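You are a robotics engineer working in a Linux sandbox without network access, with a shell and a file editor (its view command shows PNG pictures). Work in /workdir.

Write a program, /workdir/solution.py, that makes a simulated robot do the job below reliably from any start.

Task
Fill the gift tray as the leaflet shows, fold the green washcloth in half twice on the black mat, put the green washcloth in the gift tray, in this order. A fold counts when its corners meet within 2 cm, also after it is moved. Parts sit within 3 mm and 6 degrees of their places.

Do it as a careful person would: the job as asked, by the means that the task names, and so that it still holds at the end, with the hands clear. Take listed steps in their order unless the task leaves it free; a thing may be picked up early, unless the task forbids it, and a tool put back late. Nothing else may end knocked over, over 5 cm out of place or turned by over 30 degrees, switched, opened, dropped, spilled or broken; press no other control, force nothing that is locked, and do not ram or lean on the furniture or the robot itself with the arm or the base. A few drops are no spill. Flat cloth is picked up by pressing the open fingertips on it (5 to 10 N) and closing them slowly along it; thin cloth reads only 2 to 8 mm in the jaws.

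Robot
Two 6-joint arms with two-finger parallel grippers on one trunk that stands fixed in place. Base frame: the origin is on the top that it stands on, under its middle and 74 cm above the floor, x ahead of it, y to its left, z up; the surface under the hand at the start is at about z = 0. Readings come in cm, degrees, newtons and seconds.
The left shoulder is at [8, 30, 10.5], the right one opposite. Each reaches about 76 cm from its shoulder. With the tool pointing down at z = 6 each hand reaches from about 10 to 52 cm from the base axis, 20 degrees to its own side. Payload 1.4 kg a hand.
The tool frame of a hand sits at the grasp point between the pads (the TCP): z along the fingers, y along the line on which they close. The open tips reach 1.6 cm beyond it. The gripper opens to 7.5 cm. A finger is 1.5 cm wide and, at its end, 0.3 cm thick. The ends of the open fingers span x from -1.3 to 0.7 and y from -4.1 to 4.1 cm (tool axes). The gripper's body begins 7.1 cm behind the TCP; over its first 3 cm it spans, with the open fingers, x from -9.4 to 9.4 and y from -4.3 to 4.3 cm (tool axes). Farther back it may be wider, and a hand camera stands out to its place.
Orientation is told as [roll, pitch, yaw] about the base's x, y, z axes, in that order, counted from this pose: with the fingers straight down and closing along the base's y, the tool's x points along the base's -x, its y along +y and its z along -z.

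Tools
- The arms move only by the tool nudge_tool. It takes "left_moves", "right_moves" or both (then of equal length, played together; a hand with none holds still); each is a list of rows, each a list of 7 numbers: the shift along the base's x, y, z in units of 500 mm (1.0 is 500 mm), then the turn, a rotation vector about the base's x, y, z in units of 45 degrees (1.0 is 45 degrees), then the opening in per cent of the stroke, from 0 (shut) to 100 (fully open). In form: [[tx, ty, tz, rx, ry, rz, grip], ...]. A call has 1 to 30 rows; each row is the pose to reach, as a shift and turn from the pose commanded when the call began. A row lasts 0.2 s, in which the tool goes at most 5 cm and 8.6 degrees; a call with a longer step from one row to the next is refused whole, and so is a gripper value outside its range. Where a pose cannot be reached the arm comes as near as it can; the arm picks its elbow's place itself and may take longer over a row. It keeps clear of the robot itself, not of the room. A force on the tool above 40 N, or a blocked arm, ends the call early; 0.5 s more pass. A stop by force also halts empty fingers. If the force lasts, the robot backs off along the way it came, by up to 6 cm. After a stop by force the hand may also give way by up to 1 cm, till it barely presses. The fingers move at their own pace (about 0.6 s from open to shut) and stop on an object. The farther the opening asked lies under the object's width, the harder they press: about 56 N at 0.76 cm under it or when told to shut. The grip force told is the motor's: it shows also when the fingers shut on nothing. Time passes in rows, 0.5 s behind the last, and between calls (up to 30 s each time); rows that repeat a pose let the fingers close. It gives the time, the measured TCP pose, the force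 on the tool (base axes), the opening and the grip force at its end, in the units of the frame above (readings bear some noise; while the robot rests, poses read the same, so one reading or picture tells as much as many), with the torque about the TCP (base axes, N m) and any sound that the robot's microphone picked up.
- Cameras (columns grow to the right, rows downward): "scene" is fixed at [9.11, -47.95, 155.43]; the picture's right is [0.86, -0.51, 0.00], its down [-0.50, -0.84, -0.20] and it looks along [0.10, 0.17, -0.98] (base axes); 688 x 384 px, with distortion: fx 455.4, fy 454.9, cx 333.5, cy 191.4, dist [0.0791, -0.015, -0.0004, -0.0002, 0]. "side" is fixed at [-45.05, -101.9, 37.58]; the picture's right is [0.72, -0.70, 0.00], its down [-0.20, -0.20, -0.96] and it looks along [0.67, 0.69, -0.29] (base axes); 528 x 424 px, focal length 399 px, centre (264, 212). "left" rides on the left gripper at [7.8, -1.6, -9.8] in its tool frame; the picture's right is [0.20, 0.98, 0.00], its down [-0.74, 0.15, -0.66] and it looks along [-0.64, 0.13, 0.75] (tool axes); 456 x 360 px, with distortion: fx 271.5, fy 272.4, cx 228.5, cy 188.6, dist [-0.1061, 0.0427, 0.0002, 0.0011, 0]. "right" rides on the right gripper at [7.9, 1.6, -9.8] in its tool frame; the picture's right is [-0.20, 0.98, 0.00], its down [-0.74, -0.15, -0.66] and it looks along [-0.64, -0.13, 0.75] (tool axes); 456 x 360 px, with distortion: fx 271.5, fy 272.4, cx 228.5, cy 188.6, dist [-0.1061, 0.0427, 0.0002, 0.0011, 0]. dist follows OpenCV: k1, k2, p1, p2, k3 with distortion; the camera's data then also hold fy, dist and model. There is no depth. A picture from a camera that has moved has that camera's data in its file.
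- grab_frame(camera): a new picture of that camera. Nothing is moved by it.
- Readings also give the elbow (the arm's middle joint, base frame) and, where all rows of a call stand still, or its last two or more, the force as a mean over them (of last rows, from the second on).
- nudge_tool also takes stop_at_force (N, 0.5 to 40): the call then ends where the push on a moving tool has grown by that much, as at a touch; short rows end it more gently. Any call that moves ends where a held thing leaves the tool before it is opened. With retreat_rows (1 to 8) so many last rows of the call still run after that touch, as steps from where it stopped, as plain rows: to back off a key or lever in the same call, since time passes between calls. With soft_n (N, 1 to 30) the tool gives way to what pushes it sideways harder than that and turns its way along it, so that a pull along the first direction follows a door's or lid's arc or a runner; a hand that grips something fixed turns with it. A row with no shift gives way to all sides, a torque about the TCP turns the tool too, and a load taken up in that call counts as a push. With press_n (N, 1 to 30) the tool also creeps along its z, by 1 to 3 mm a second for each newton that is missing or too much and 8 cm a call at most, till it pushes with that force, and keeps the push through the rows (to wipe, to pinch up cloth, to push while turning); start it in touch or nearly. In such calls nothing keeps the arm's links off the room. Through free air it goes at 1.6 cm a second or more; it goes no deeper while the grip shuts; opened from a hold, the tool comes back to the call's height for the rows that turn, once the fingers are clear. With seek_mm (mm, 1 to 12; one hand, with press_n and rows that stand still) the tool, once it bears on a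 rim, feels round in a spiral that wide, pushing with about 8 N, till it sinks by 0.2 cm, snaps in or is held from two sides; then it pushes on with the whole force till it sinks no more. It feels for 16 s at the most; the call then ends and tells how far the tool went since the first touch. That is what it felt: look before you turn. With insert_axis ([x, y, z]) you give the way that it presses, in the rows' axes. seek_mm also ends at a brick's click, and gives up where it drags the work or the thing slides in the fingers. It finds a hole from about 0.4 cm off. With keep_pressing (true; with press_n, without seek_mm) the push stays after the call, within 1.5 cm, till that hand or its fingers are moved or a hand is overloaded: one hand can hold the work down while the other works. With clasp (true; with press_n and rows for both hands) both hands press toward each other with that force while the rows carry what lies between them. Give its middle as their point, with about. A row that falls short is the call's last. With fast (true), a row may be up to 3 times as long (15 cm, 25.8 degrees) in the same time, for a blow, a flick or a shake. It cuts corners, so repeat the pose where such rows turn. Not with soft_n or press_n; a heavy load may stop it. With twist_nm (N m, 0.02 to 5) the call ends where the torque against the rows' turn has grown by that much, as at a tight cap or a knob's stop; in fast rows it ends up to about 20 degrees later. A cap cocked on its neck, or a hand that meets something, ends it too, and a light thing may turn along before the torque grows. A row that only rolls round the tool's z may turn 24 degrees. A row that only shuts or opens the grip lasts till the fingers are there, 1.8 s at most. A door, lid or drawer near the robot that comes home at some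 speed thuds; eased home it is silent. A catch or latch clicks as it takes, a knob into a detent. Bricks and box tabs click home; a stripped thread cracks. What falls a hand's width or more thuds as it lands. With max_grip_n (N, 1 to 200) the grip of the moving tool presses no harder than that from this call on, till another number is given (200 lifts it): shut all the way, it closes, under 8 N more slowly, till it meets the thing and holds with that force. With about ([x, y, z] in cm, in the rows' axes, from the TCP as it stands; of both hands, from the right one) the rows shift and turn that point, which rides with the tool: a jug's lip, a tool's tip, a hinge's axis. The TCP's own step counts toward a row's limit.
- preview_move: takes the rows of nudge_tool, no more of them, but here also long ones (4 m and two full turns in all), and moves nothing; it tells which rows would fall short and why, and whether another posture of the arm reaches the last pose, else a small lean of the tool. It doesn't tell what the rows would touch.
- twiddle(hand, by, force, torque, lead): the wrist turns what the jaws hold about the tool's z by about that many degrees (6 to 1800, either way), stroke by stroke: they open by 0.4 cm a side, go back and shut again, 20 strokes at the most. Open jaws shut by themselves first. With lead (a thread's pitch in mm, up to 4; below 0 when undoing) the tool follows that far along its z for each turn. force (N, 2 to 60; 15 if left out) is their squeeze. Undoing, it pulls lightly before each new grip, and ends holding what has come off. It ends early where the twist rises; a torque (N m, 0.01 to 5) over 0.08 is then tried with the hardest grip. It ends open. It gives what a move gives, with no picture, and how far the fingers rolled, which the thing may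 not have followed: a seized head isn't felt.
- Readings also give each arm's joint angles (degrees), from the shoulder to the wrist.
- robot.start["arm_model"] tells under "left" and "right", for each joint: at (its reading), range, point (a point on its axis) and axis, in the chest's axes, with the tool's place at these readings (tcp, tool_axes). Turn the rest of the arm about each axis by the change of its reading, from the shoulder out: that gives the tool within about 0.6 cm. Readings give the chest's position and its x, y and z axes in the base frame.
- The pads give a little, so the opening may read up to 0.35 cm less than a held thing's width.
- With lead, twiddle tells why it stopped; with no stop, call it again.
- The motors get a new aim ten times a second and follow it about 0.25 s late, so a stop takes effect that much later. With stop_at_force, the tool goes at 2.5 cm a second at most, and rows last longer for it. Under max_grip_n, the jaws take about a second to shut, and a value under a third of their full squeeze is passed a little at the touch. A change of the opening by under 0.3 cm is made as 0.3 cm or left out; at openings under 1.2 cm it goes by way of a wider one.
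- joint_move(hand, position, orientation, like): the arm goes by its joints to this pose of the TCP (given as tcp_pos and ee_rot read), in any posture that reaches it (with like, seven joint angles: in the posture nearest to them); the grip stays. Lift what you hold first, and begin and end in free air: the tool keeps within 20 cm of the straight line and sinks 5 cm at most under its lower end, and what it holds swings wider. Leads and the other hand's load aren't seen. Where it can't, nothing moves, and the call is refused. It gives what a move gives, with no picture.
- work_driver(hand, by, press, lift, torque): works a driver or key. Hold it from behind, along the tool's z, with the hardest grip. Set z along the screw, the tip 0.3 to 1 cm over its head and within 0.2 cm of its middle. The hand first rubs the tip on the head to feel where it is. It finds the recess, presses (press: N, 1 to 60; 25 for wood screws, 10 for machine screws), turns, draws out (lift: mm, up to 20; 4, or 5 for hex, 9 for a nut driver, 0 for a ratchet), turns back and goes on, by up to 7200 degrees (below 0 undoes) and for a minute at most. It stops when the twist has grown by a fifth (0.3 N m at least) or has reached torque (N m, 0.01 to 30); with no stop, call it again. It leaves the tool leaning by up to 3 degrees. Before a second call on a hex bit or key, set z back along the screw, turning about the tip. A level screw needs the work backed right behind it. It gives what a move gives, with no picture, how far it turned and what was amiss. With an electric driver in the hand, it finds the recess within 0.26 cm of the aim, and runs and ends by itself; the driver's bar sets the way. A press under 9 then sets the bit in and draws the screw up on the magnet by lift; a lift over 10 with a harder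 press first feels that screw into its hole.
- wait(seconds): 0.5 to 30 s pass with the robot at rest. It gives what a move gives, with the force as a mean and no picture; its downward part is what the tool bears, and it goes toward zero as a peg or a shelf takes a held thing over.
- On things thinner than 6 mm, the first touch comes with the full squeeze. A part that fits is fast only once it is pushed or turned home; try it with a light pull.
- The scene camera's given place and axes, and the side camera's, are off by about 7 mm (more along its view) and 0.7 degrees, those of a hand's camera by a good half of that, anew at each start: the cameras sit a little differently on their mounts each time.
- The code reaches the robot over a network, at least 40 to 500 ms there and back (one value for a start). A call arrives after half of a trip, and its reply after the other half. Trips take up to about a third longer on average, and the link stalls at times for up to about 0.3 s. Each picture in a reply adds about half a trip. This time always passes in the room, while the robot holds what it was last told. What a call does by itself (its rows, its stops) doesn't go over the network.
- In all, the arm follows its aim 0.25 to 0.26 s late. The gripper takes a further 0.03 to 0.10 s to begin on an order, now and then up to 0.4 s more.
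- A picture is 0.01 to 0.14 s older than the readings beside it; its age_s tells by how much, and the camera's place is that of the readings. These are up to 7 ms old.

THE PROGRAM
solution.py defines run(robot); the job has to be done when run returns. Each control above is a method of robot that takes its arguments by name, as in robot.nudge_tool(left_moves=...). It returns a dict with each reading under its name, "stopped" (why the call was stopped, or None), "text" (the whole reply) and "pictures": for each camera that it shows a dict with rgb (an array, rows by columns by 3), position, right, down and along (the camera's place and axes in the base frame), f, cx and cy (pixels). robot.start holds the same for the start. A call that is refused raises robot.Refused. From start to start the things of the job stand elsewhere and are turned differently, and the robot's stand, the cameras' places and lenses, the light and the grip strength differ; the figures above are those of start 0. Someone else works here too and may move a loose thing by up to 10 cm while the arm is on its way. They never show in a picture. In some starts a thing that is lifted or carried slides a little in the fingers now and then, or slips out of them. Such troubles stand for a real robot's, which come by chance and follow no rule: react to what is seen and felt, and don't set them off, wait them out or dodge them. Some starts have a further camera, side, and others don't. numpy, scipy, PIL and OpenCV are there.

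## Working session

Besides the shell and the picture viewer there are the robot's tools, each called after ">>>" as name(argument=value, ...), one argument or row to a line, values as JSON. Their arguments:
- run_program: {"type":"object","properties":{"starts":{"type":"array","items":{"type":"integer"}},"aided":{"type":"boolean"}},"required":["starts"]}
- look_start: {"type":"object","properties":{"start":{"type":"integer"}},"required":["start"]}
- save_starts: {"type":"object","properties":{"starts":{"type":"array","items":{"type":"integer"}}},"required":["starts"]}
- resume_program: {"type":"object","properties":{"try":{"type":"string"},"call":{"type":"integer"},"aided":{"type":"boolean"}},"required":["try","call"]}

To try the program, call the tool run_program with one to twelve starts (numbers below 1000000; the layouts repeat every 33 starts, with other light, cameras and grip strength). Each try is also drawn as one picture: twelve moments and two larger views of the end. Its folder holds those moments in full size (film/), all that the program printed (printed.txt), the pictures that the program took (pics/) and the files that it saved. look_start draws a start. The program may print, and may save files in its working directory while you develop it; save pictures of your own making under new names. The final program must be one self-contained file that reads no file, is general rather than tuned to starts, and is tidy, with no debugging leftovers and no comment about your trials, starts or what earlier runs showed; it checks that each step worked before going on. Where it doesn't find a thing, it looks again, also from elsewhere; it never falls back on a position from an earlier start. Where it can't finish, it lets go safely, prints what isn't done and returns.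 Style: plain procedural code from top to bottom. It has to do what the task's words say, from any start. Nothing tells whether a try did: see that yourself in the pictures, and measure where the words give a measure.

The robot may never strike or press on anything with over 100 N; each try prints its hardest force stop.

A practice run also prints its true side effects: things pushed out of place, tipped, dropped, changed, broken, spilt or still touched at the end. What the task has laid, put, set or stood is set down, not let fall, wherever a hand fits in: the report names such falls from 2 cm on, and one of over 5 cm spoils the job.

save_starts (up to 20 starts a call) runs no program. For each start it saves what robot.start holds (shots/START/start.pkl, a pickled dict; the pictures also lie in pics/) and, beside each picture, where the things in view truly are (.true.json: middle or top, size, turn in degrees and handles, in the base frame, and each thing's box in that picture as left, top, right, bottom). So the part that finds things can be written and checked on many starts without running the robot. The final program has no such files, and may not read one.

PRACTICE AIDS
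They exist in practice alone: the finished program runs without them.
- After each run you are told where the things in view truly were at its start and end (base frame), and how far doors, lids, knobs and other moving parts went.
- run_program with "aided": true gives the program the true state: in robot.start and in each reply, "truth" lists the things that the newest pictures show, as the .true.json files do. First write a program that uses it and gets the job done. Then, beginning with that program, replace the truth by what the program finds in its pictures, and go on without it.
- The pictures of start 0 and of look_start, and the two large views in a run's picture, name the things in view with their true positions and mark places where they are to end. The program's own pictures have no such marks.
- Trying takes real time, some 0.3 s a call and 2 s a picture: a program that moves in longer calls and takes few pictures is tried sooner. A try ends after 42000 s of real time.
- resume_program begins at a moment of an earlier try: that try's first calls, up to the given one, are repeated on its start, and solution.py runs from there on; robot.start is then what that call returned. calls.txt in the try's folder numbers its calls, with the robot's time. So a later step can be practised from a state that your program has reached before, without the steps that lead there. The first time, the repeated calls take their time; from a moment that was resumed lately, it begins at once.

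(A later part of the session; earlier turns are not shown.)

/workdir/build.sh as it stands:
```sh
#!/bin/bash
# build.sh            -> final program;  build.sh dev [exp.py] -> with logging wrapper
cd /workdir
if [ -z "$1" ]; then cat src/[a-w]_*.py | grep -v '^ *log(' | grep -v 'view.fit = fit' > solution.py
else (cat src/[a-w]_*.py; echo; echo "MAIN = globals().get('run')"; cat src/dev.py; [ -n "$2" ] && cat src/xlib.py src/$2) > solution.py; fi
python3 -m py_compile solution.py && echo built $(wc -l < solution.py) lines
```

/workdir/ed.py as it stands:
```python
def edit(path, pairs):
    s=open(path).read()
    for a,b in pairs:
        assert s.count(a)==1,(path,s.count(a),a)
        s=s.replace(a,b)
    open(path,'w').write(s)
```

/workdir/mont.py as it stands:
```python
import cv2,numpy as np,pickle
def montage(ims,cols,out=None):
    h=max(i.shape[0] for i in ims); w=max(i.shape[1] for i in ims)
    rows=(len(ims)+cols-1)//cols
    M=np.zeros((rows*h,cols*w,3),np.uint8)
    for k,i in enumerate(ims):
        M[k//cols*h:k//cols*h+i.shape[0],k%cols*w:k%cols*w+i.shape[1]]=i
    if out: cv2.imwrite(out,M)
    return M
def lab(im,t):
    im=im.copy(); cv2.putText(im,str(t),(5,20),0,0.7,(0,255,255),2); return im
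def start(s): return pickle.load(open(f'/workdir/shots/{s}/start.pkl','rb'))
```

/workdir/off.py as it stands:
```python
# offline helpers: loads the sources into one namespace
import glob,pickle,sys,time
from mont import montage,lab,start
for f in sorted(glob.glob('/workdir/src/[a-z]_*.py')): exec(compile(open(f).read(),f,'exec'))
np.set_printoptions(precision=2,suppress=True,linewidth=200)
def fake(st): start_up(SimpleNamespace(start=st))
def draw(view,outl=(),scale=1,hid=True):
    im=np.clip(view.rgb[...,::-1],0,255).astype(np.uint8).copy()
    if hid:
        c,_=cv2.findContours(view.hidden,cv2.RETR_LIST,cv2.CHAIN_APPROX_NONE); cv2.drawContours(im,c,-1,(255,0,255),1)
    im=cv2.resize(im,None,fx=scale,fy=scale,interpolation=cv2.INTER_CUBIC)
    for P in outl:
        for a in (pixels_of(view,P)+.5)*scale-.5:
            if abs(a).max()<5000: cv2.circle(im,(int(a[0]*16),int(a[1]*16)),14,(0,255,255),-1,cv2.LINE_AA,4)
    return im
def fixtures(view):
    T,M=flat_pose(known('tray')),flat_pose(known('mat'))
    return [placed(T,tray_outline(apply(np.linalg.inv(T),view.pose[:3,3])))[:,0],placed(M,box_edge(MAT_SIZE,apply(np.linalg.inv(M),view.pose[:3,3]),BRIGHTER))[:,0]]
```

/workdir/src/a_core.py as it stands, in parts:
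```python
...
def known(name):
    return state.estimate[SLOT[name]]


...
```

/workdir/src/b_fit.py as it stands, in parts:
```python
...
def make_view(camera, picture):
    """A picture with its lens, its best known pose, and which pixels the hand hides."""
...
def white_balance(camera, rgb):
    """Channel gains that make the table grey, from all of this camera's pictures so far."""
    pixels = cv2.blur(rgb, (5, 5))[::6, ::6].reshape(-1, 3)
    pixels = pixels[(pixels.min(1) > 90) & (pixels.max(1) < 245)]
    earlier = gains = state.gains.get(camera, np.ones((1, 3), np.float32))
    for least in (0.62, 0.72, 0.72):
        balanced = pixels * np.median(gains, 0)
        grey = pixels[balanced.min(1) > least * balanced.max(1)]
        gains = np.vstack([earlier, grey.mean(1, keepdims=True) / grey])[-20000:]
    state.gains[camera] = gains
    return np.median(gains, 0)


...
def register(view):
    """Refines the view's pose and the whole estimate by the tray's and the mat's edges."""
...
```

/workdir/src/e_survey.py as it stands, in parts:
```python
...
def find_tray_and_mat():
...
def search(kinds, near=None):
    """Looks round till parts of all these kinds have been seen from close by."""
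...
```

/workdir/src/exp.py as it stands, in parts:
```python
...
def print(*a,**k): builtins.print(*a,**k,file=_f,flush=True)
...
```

View /workdir/v/a.png

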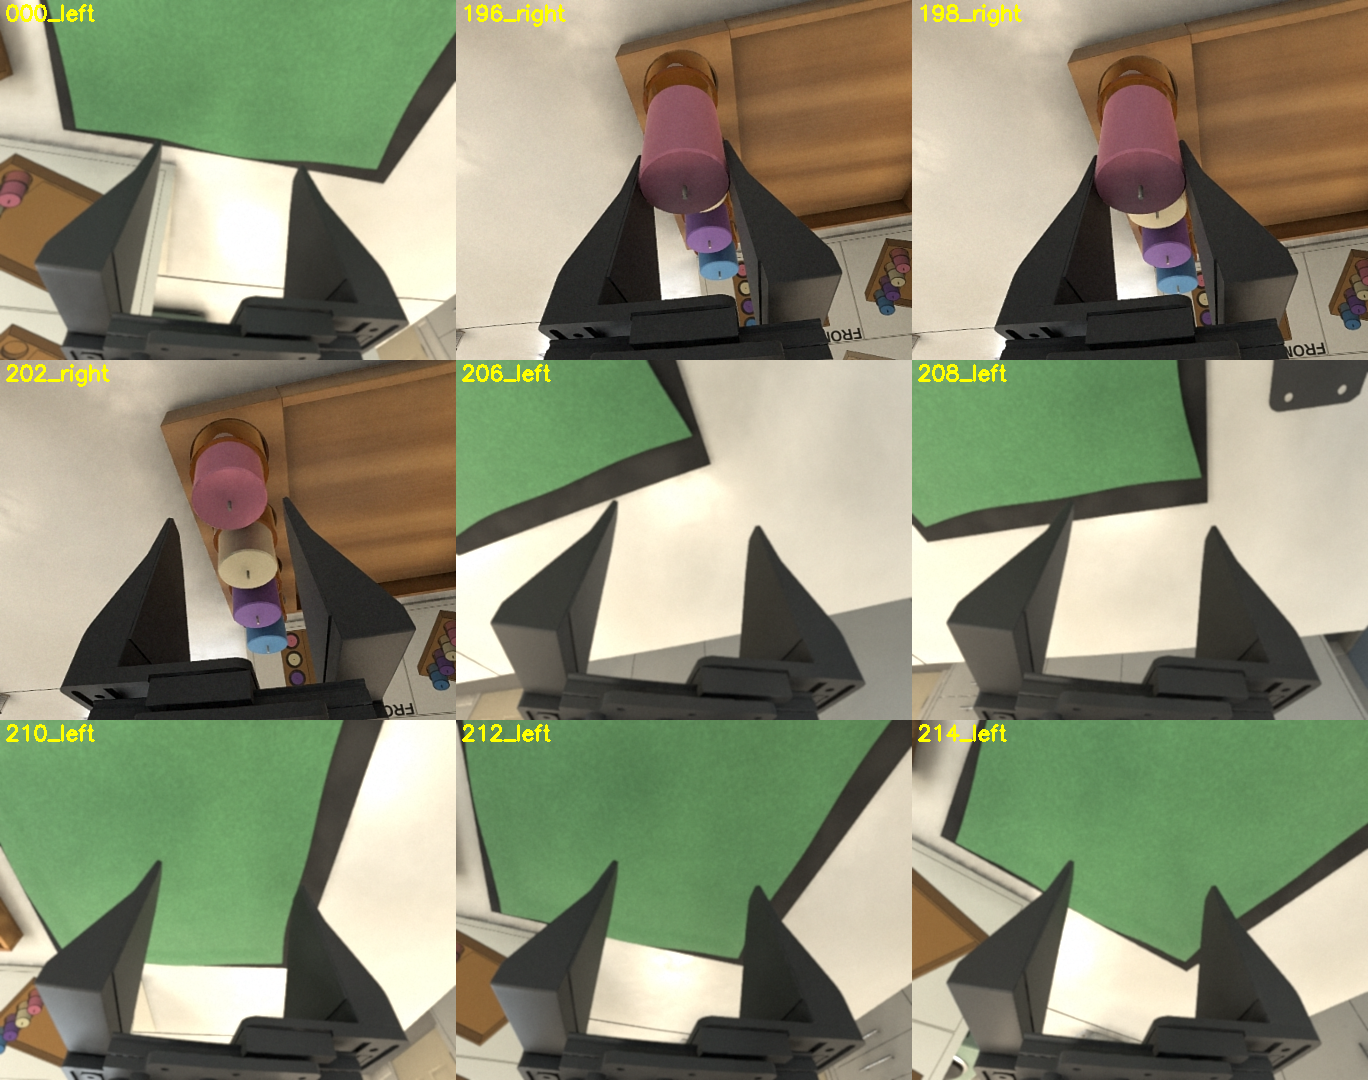

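>>> save_starts(
  starts=[420,413,423],
)

```text
shots/420: start.pkl, pics/000_scene.true.json, pics/000_right.true.json, pics/000_left.true.json, pics/000_side.true.json
shots/413: start.pkl, pics/000_scene.true.json, pics/000_right.true.json, pics/000_left.true.json, pics/000_side.true.json
shots/423: start.pkl, pics/000_scene.true.json, pics/000_right.true.json, pics/000_left.true.json, pics/000_side.true.json
```

```bash
cd /workdir; cat > t93.py <<'E'
# replay of an unaided run's left pictures
from off import *
import json
def log(*a): pass
run=sys.argv[1]; s=int(run.split('start')[1])
fake(start(s)); find_tray_and_mat()
print('tray',known('tray'),'mat',known('mat'),'left cam',known('left camera'))
def load(f):
    j=json.load(open(f[:-3]+'json')); j['rgb']=cv2.imread(f)[...,::-1]; return make_view(f.split('_')[-1][:-4],j)
for f in sorted(glob.glob(f'runs/{run}/pics/*_right.png'))[1:9]: register(load(f))
print('tray',known('tray'),'mat',known('mat'))
ims=[]
for f in sorted(glob.glob(f'runs/{run}/pics/*_left.png'))[1:7]:
    v=load(f); before=draw(v,fixtures(v)); ok=register(v)
    print(f[-12:],ok,v.fit.count,'%.2f'%v.fit.share,'left',known('left')[:3],np.degrees(known('left')[3:]),'mat',known('mat'))
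    ims+=[before,draw(v,fixtures(v))]
montage(ims[:6],3,'v/a.png') if 0 else montage(ims[0:6:2]+ims[1:6:2],3,'v/a.png')
E
python3 t93.py 037_start420
```

```text
tray [28.78 -1.88 -0.  ] mat [30.09 31.54 -0.01] left cam [-0.11  0.18 -1.01  0.    0.   -0.  ]
tray [28.88 -2.22 -0.  ] mat [30.1  31.36 -0.01]
206_left.png True 56 1.00 left [ 0.13 -0.03 -0.01] [-0.    0.   -0.03  0.01  0.01  0.04 -0.4   0.19] mat [30.02 31.39 -0.  ]
208_left.png True 63 1.00 left [ 0.28 -0.02  0.01] [ 0.01 -0.08 -0.02 -0.04  0.01  0.29  0.09 -0.06] mat [29.93 31.39 -0.  ]
210_left.png True 89 1.00 left [ 0.34 -0.09 -0.12] [ 0.04 -0.48 -0.12 -0.21  0.09  0.18  0.61 -0.18] mat [29.88 31.5  -0.  ]
212_left.png True 89 1.00 left [ 0.31 -0.07 -0.16] [ 0.09 -0.55 -0.2  -0.23  0.12  0.23  0.64 -0.31] mat [29.87 31.49 -0.  ]
214_left.png True 87 0.99 left [ 0.32 -0.06 -0.16] [ 0.12 -0.55 -0.18 -0.2   0.13  0.26  0.6  -0.27] mat [29.87 31.48 -0.  ]
```

View /workdir/v/a.png

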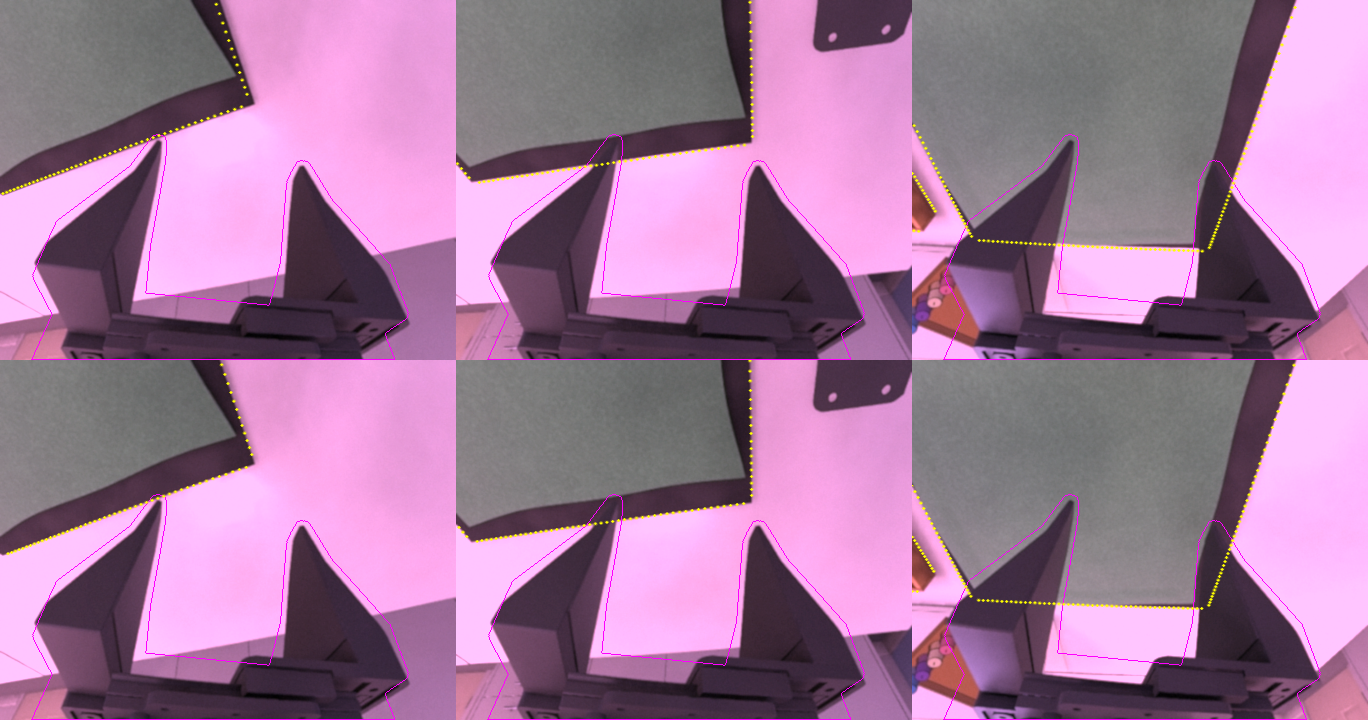

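```bash
cd /workdir; cat > t94.py <<'E'
import glob,pickle,cv2,numpy as np,re,collections
sets=pickle.load(open('picsets.pkl','rb')); SP=pickle.load(open('startpics.pkl','rb'))
for d in glob.glob('runs/037_start*'):
    s=int(d.split('start')[1]); SP[s]=d+'/pics'; sets[s]=sorted(glob.glob(d+'/pics/*_right.png'))
lefts={}
for d in sorted(glob.glob('runs/*_start*')):
    fs=sorted(glob.glob(d+'/pics/*_left.png'))
    if len(fs)>6 and int(d[5:8])>=19: lefts[int(re.search(r'start(\d+)',d).group(1))]=fs
def px(f): return cv2.imread(f)[...,::-1].astype(np.float32)
def wb(ims,windows,axis):
    earlier=np.ones((1,3),np.float32); out=[]
    for rgb in ims:
        p=cv2.blur(rgb,(5,5))[::6,::6].reshape(-1,3); p=p[(p.min(1)>90)&(p.max(1)<245)]
        if axis: p=p[abs(np.log(p)@[-1,2,-1])<axis]
        g=earlier
        for least in windows:
            b=p*np.median(g,0); q=p[b.min(1)>least*b.max(1)]; g=np.vstack([earlier,q.mean(1,keepdims=True)/q])[-20000:]
        earlier=g; out.append(np.median(g,0))
    return np.log(out)
V={'old':((.72,),0),'v4':((.62,.72,.72),0),'A':((.62,.72,.72),.25),'B':((.72,)*3,.25),'C':((.67,.72,.72),.25)}
R=collections.defaultdict(list)
groups=[('right',s,fs[:7]) for s,fs in sets.items()]+[('left',s,fs[:5]) for s,fs in lefts.items()]+[(c,s,[f'{d}/000_{c}.png']) for s,d in SP.items() for c in('scene','left')]
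for cam,s,fs in groups:
    ims=[px(f) for f in fs]; ref=wb(ims,*V['A'])[-1] if s==408 else wb(ims,(.72,),.25)[-1]; w0=ref[2]-ref[0]
    for name,(w,b) in {'real':(w0,1),'hot':(w0,1.25),'warm':(.45,1),'warmhot':(.42,1.15),'cool':(-.33,1),'coolhot':(-.3,1.2)}.items():
        if name!='real' and s%2: continue
        k=np.array([(w-w0)/2,0,(w0-w)/2]); t=[np.clip(im*np.exp(k).astype(np.float32)*b,0,255) for im in ims]
        for v,a in V.items():
            g=wb(t,*a); R[name,v].append((np.ptp(g[min(len(g)-1,1 if cam=='left' else 3):]+k-ref,axis=1).max(),f'{cam[0]}{s}'))
for (name,v),r in R.items():
    r.sort(); print('%-8s%-4s'%(name,v),'n>0.1: %3d  n>0.2: %3d of %d |'%(sum(e>.1 for e,_ in r),sum(e>.2 for e,_ in r),len(r)),' '.join('%s:%.2f'%(s,e) for e,s in r[-4:]))
E
time python3 t94.py
```

```text
real    old  n>0.1:   0  n>0.2:   0 of 689 | r201:0.02 l211:0.02 r5:0.03 l407:0.03
real    v4   n>0.1:   1  n>0.2:   1 of 689 | l211:0.02 r5:0.03 l407:0.03 l420:0.42
real    A    n>0.1:   0  n>0.2:   0 of 689 | l79:0.02 r201:0.02 l211:0.02 r5:0.03
real    B    n>0.1:   0  n>0.2:   0 of 689 | l79:0.02 r201:0.02 l211:0.02 r5:0.03
real    C    n>0.1:   0  n>0.2:   0 of 689 | l79:0.02 r201:0.02 l211:0.02 r5:0.03
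hot     old  n>0.1:   1  n>0.2:   0 of 337 | l2032:0.06 s156:0.08 l62:0.08 s116:0.14
hot     v4   n>0.1:  17  n>0.2:  17 of 337 | l178:0.45 l244:0.45 l2004:0.45 l52:0.46
hot     A    n>0.1:   1  n>0.2:   1 of 337 | l2032:0.06 s156:0.07 l62:0.08 s116:0.22
hot     B    n>0.1:   1  n>0.2:   1 of 337 | l2032:0.06 s156:0.07 l62:0.08 s116:0.22
hot     C    n>0.1:   1  n>0.2:   1 of 337 | l2032:0.06 s156:0.07 l62:0.08 s116:0.22
warm    old  n>0.1: 257  n>0.2: 163 of 337 | r308:0.71 r110:0.73 r66:0.73 r0:0.76
warm    v4   n>0.1:   5  n>0.2:   1 of 337 | s2070:0.11 s90:0.18 s2014:0.19 s116:0.23
warm    A    n>0.1:   5  n>0.2:   1 of 337 | s2070:0.11 s90:0.18 s2014:0.19 s116:0.23
warm    B    n>0.1:  45  n>0.2:  41 of 337 | r110:0.73 r66:0.73 r0:0.76 r408:0.77
warm    C    n>0.1:  10  n>0.2:   6 of 337 | l354:0.45 r110:0.73 r66:0.73 r0:0.76
warmhot old  n>0.1: 230  n>0.2: 100 of 337 | l222:0.42 r308:0.48 r66:0.71 r110:0.72
warmhot v4   n>0.1:  22  n>0.2:  10 of 337 | s156:0.23 s18:0.23 s116:0.24 l416:0.32
warmhot A    n>0.1:  21  n>0.2:   9 of 337 | s2070:0.23 s156:0.23 s18:0.23 s116:0.24
warmhot B    n>0.1:  28  n>0.2:  16 of 337 | r110:0.73 r66:0.73 r242:0.75 r0:0.75
warmhot C    n>0.1:  21  n>0.2:   9 of 337 | s2070:0.23 s18:0.23 s156:0.23 s116:0.24
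cool    old  n>0.1:   0  n>0.2:   0 of 337 | s2084:0.07 s58:0.07 s202:0.08 s2036:0.09
cool    v4   n>0.1:   0  n>0.2:   0 of 337 | r28:0.04 r60:0.04 s2036:0.04 r102:0.05
cool    A    n>0.1:   0  n>0.2:   0 of 337 | r28:0.04 r60:0.04 s2036:0.04 r102:0.05
cool    B    n>0.1:   0  n>0.2:   0 of 337 | r60:0.04 s2084:0.04 s2036:0.04 r102:0.05
cool    C    n>0.1:   0  n>0.2:   0 of 337 | r28:0.04 r60:0.04 s2036:0.04 r102:0.05
coolhot old  n>0.1:   1  n>0.2:   0 of 337 | r62:0.09 r28:0.09 s2036:0.09 r60:0.11
coolhot v4   n>0.1:   2  n>0.2:   2 of 337 | l400:0.09 r60:0.10 r54:0.64 r102:0.65
coolhot A    n>0.1:   2  n>0.2:   2 of 337 | l400:0.09 r60:0.09 r54:0.64 r102:0.65
coolhot B    n>0.1:   0  n>0.2:   0 of 337 | l62:0.07 r62:0.07 l400:0.09 r60:0.09
coolhot C    n>0.1:   2  n>0.2:   2 of 337 | l400:0.09 r60:0.09 r54:0.64 r102:0.65
real	2m24.771s
user	2m20.471s
sys	0m1.652s
```

```bash
cd /workdir; cat > e1.py <<'E'
from ed import edit
edit('src/b_fit.py',[
('''    """Channel gains that make the table grey, from all of this camera's pictures so far."""
''','''    """Channel gains that make the table grey, from all of this camera's pictures so far.

    A cast is warm or cool, so the green of anything grey lies midway between its red and blue.
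    """
'''),
('''    pixels = pixels[(pixels.min(1) > 90) & (pixels.max(1) < 245)]
''','''    pixels = pixels[(pixels.min(1) > 90) & (pixels.max(1) < 245)]
    pixels = pixels[abs(np.log(pixels) @ [-1, 2, -1]) < 0.25]
''')])
E
python3 e1.py; ./build.sh; python3 lint.py; cp solution.py final_v5.py; rm -rf src_bak_v5; cp -r src src_bak_v5; python3 - <<'E'
import glob,cv2,json
from mont import *
ims=[]
for s in (413,423):
    fs=sorted(glob.glob(f'/workdir/runs/037_start{s}/pics/*.png'))
    print(s,[f.split('/')[-1][:-4] for f in fs[-22:]])
    ims+=[lab(cv2.imread(f),str(s)+' '+f.split('/')[-1][:-4]) for f in [fs[i] for i in (-11,-10,-8,-5,-4,-3)]]
montage(ims,3,'v/a.png')
E
```

```text
built 2105 lines
unused ['run']
long [] trail []
spacing []
413 ['220_left', '223_right', '225_right', '228_left', '229_right', '235_left', '236_right', '243_left', '245_left', '249_right', '251_right', '254_left', '261_left', '266_left', '268_left', '272_right', '274_right', '276_right', '287_right', '289_right', '291_right', '293_right']
423 ['192_left', '195_right', '197_right', '200_left', '201_right', '209_left', '210_right', '217_left', '219_left', '222_right', '225_right', '228_left', '234_left', '239_left', '241_left', '245_right', '247_right', '249_right', '260_right', '262_right', '264_right', '266_right']
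```

View /workdir/v/a.png

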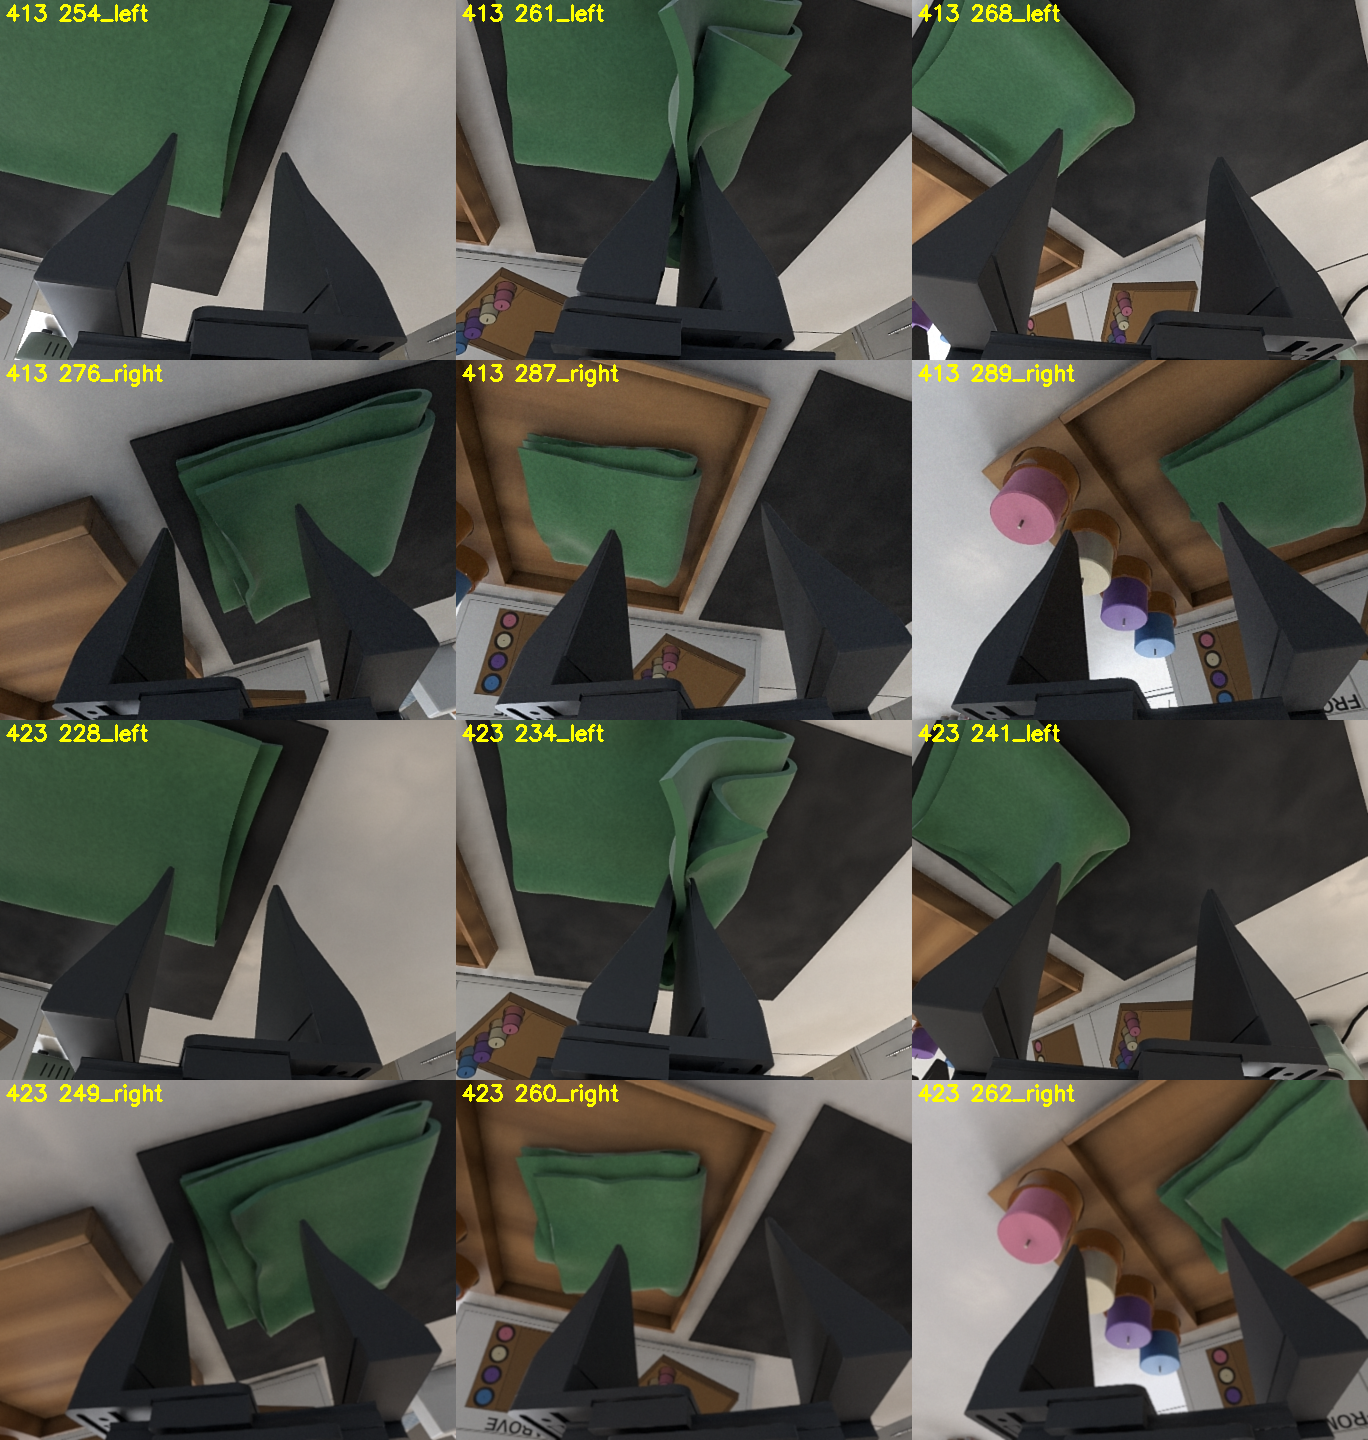

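```bash
cd /workdir
grep -n -v '^#' runs/036_start2073/out.txt | tail -32 | cut -c1-230; cat sm7.py | head -40
```

```text
278:lowered pink depth 3.37 left -0.02
282:placed pink (array([-0.26,  0.11,  0.21]), array([ 0.49, -0.08]), 0.91)
293:SEEN 1 [ 14.98  15.54  15.65 -12.49  44.02 -12.28  43.36  15.78] [28.03 28.38 28.07 28.38] TRUE [[14.9, 15.6, 0.6], [15.6, -12.5, 0.6], [44.0, -12.3, 0.6], [43.3, 15.8, 0.6]] f1 28.4 28.4 all 40.3
297:hover left lean 18 18 True off -0.15 open 4.30+0.0 reg 0.94 160
298:hover right lean 18 18 True off 0.05 open 4.00+0.8 reg 0.97 97
303:touch [-0.02 -0.22  0.21] [0.   0.04 0.35]
305:pinched (array([ 0.91, -0.26,  0.27]), 0.34) (array([0.65, 0.15, 0.51]), 0.36)
308:held   TRUE [[15.5, 15.7, 0.6], [16.1, -12.5, 0.6], [41.7, -12.1, 0.5], [41.3, 15.4, 0.6]] f1 25.8 25.6 all 38.2
311:target left True [0.6 0.  0. ]
313:target right True [ 0.5 -0.1  0. ]
315:above (array([0.13, 0.11, 0.09]), 0.31) (array([0.04, 0.15, 0.09]), 0.34)
317:landed (array([0.03, 0.07, 0.2 ]), 0.31) (array([-0.05,  0.05,  0.28]), 0.34)
320:down   TRUE [[15.5, 15.7, 0.6], [16.2, -12.5, 0.6], [18.6, -12.0, 1.3], [17.9, 14.3, 1.3]] f1 2.8 2.5 all 28.2
332:SEEN 2 [ 15.58  15.6   16.2  -12.54  29.95 -12.65  29.27  15.03] [28.14 13.75 27.69 13.7 ] TRUE [[15.5, 15.7, 0.6], [16.1, -12.5, 0.6], [16.0, -12.3, 1.6], [15.4, 14.6, 1.8]] f1 1.1 0.2 all 28.2
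336:hover left lean 3 3 True off 0.45 open 5.00+0.0 reg 0.99 77
339:touch [-0.16 -0.19  0.16]
341:pinched (array([-0.18,  0.52,  0.44]), 0.73)
343:held  TRUE [[17.0, 15.2, 1.6], [16.1, -12.5, 0.6], [16.0, -12.3, 1.6], [16.2, 13.9, 3.9]] f1 1.5 0.2 all 27.7
346:target left False [1.1 0.2 0. ]
348:above (array([ 0.08, -0.06,  0.07]), 0.7)
350:landed (array([ 0.22, -0.29,  0.55]), 0.7)
352:down  TRUE [[17.5, -6.7, 4.1], [16.1, -12.5, 0.6], [15.9, -12.3, 1.5], [17.2, -11.2, 5.7]] f1 4.5 0.3 all 6.0
363:SEEN 4 [ 15.41  -0.11  16.14 -12.57  29.66 -12.61  29.27   0.53] [12.48 13.52 13.15 13.87] TRUE [[16.9, -12.2, 3.0], [16.1, -12.5, 0.6], [15.9, -12.3, 1.1], [16.7, -13.4, 1.6]] f1 1.2 0.3 all 1.4
366:hover right lean 6 6 True off -0.59 open 6.50+0.0 reg 0.95 120
369:touch [-0.16  0.06  0.32]
371:pinched (array([ 0.17, -0.1 ,  1.13]), 1.12)
373:held  TRUE [[16.7, -9.1, 4.8], [16.7, -8.9, 1.2], [16.3, -9.1, 2.3], [17.1, -8.9, 2.6]] f1 0.4 0.4 all 0.8
376:aloft 1.07  TRUE [[23.4, -23.1, 11.5], [23.3, -23.2, 7.9], [22.8, -23.3, 8.9], [23.7, -23.2, 9.4]] f1 0.3 0.5 all 0.9
380:laid [-0.4   0.52  0.25] 1.07  TRUE [[23.4, -30.0, 5.7], [23.2, -30.7, 2.2], [22.8, -30.6, 3.2], [23.7, -30.5, 3.7]] f1 0.6 0.4 all 0.9
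383:opened  TRUE [[23.4, -32.6, 4.7], [23.2, -34.6, 0.9], [22.6, -34.3, 1.8], [23.9, -35.0, 1.8]] f1 2.5 0.7 all 2.5
393:SEEN 4 [ 21.97 -22.27  22.83 -34.45  35.64 -33.96  35.12 -20.82] [12.21 12.82 13.15 13.22] TRUE [[23.6, -34.2, 3.7], [23.2, -34.8, 0.9], [22.6, -34.6, 1.6], [24.2, -35.4, 1.6]] f1 1.3 0.6 all 1.8
394:PRINT Done: the tray is filled and the folded washcloth lies in it.
# sm7.py RUNS: outstretched right hand in fold 1
import sys,re,glob,numpy as np
f=lambda a:' '.join('%5.2f'%x for x in np.ravel(a))
g=lambda a:' '.join('%4.1f'%x for x in np.ravel(a))
nums=lambda l:[float(x) for x in re.findall(r'-?\d+\.?\d*',l)]
T=lambda l:np.array(eval(l.split('TRUE')[1].split('f1')[0]))
rows=[]
for r in sys.argv[1:]:
  for d in sorted(glob.glob('runs/%s_*'%r),key=lambda d:int(d.split('start')[1].split('_')[0])):
    s=int(d.split('start')[1])
    if s%33 not in(13,19,24): continue
    two=None;n=0
    for l in open(d+'/out.txt'):
        if l.startswith('SEEN 1') and 'TRUE' in l: one=T(l); seen=np.array(nums(l.split('TRUE')[0])[1:9]).reshape(4,2)
        if l.startswith('SEEN 2') and 'TRUE' in l: two=T(l); break
        if l.startswith('pinched'): p=nums(l); n+=1
        if l.startswith('touch'): t=nums(l)
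        if l.startswith('hover right'): h=l.split()[5][0]+l.split()[7]
        if l.startswith('held'): held=T(l)
        if l.startswith('target right'): tg=l.split(None,2)[2].strip()
        if l.startswith('landed'): landed=nums(l)
        if l.startswith('down'): down=T(l)
    if two is None: continue
    rows.append((two[2,0]-two[1,0],'%s %4d n%d %s t %s p %s g %.2f %.2f | held %s | c1 %s | down %s -> %s %s'%(r,s,n,h,g(t[3:6]),g(p[4:7]),p[7],landed[7],g(held[2]-one[2]),g((two[1]-one[1])[:2]),g(down[2]-down[1]),g(two[2]-two[1]),tg)))
for _,l in sorted(rows): print(l)
```

```bash
cd /workdir && cmp solution.py final_v5.py && echo same && python3 lint.py; wc -l solution.py; ls runs | tail -5
```

```text
same
unused ['run']
long [] trail []
spacing []
2105 solution.py
037_start419
037_start420
037_start421
037_start422
037_start423
```

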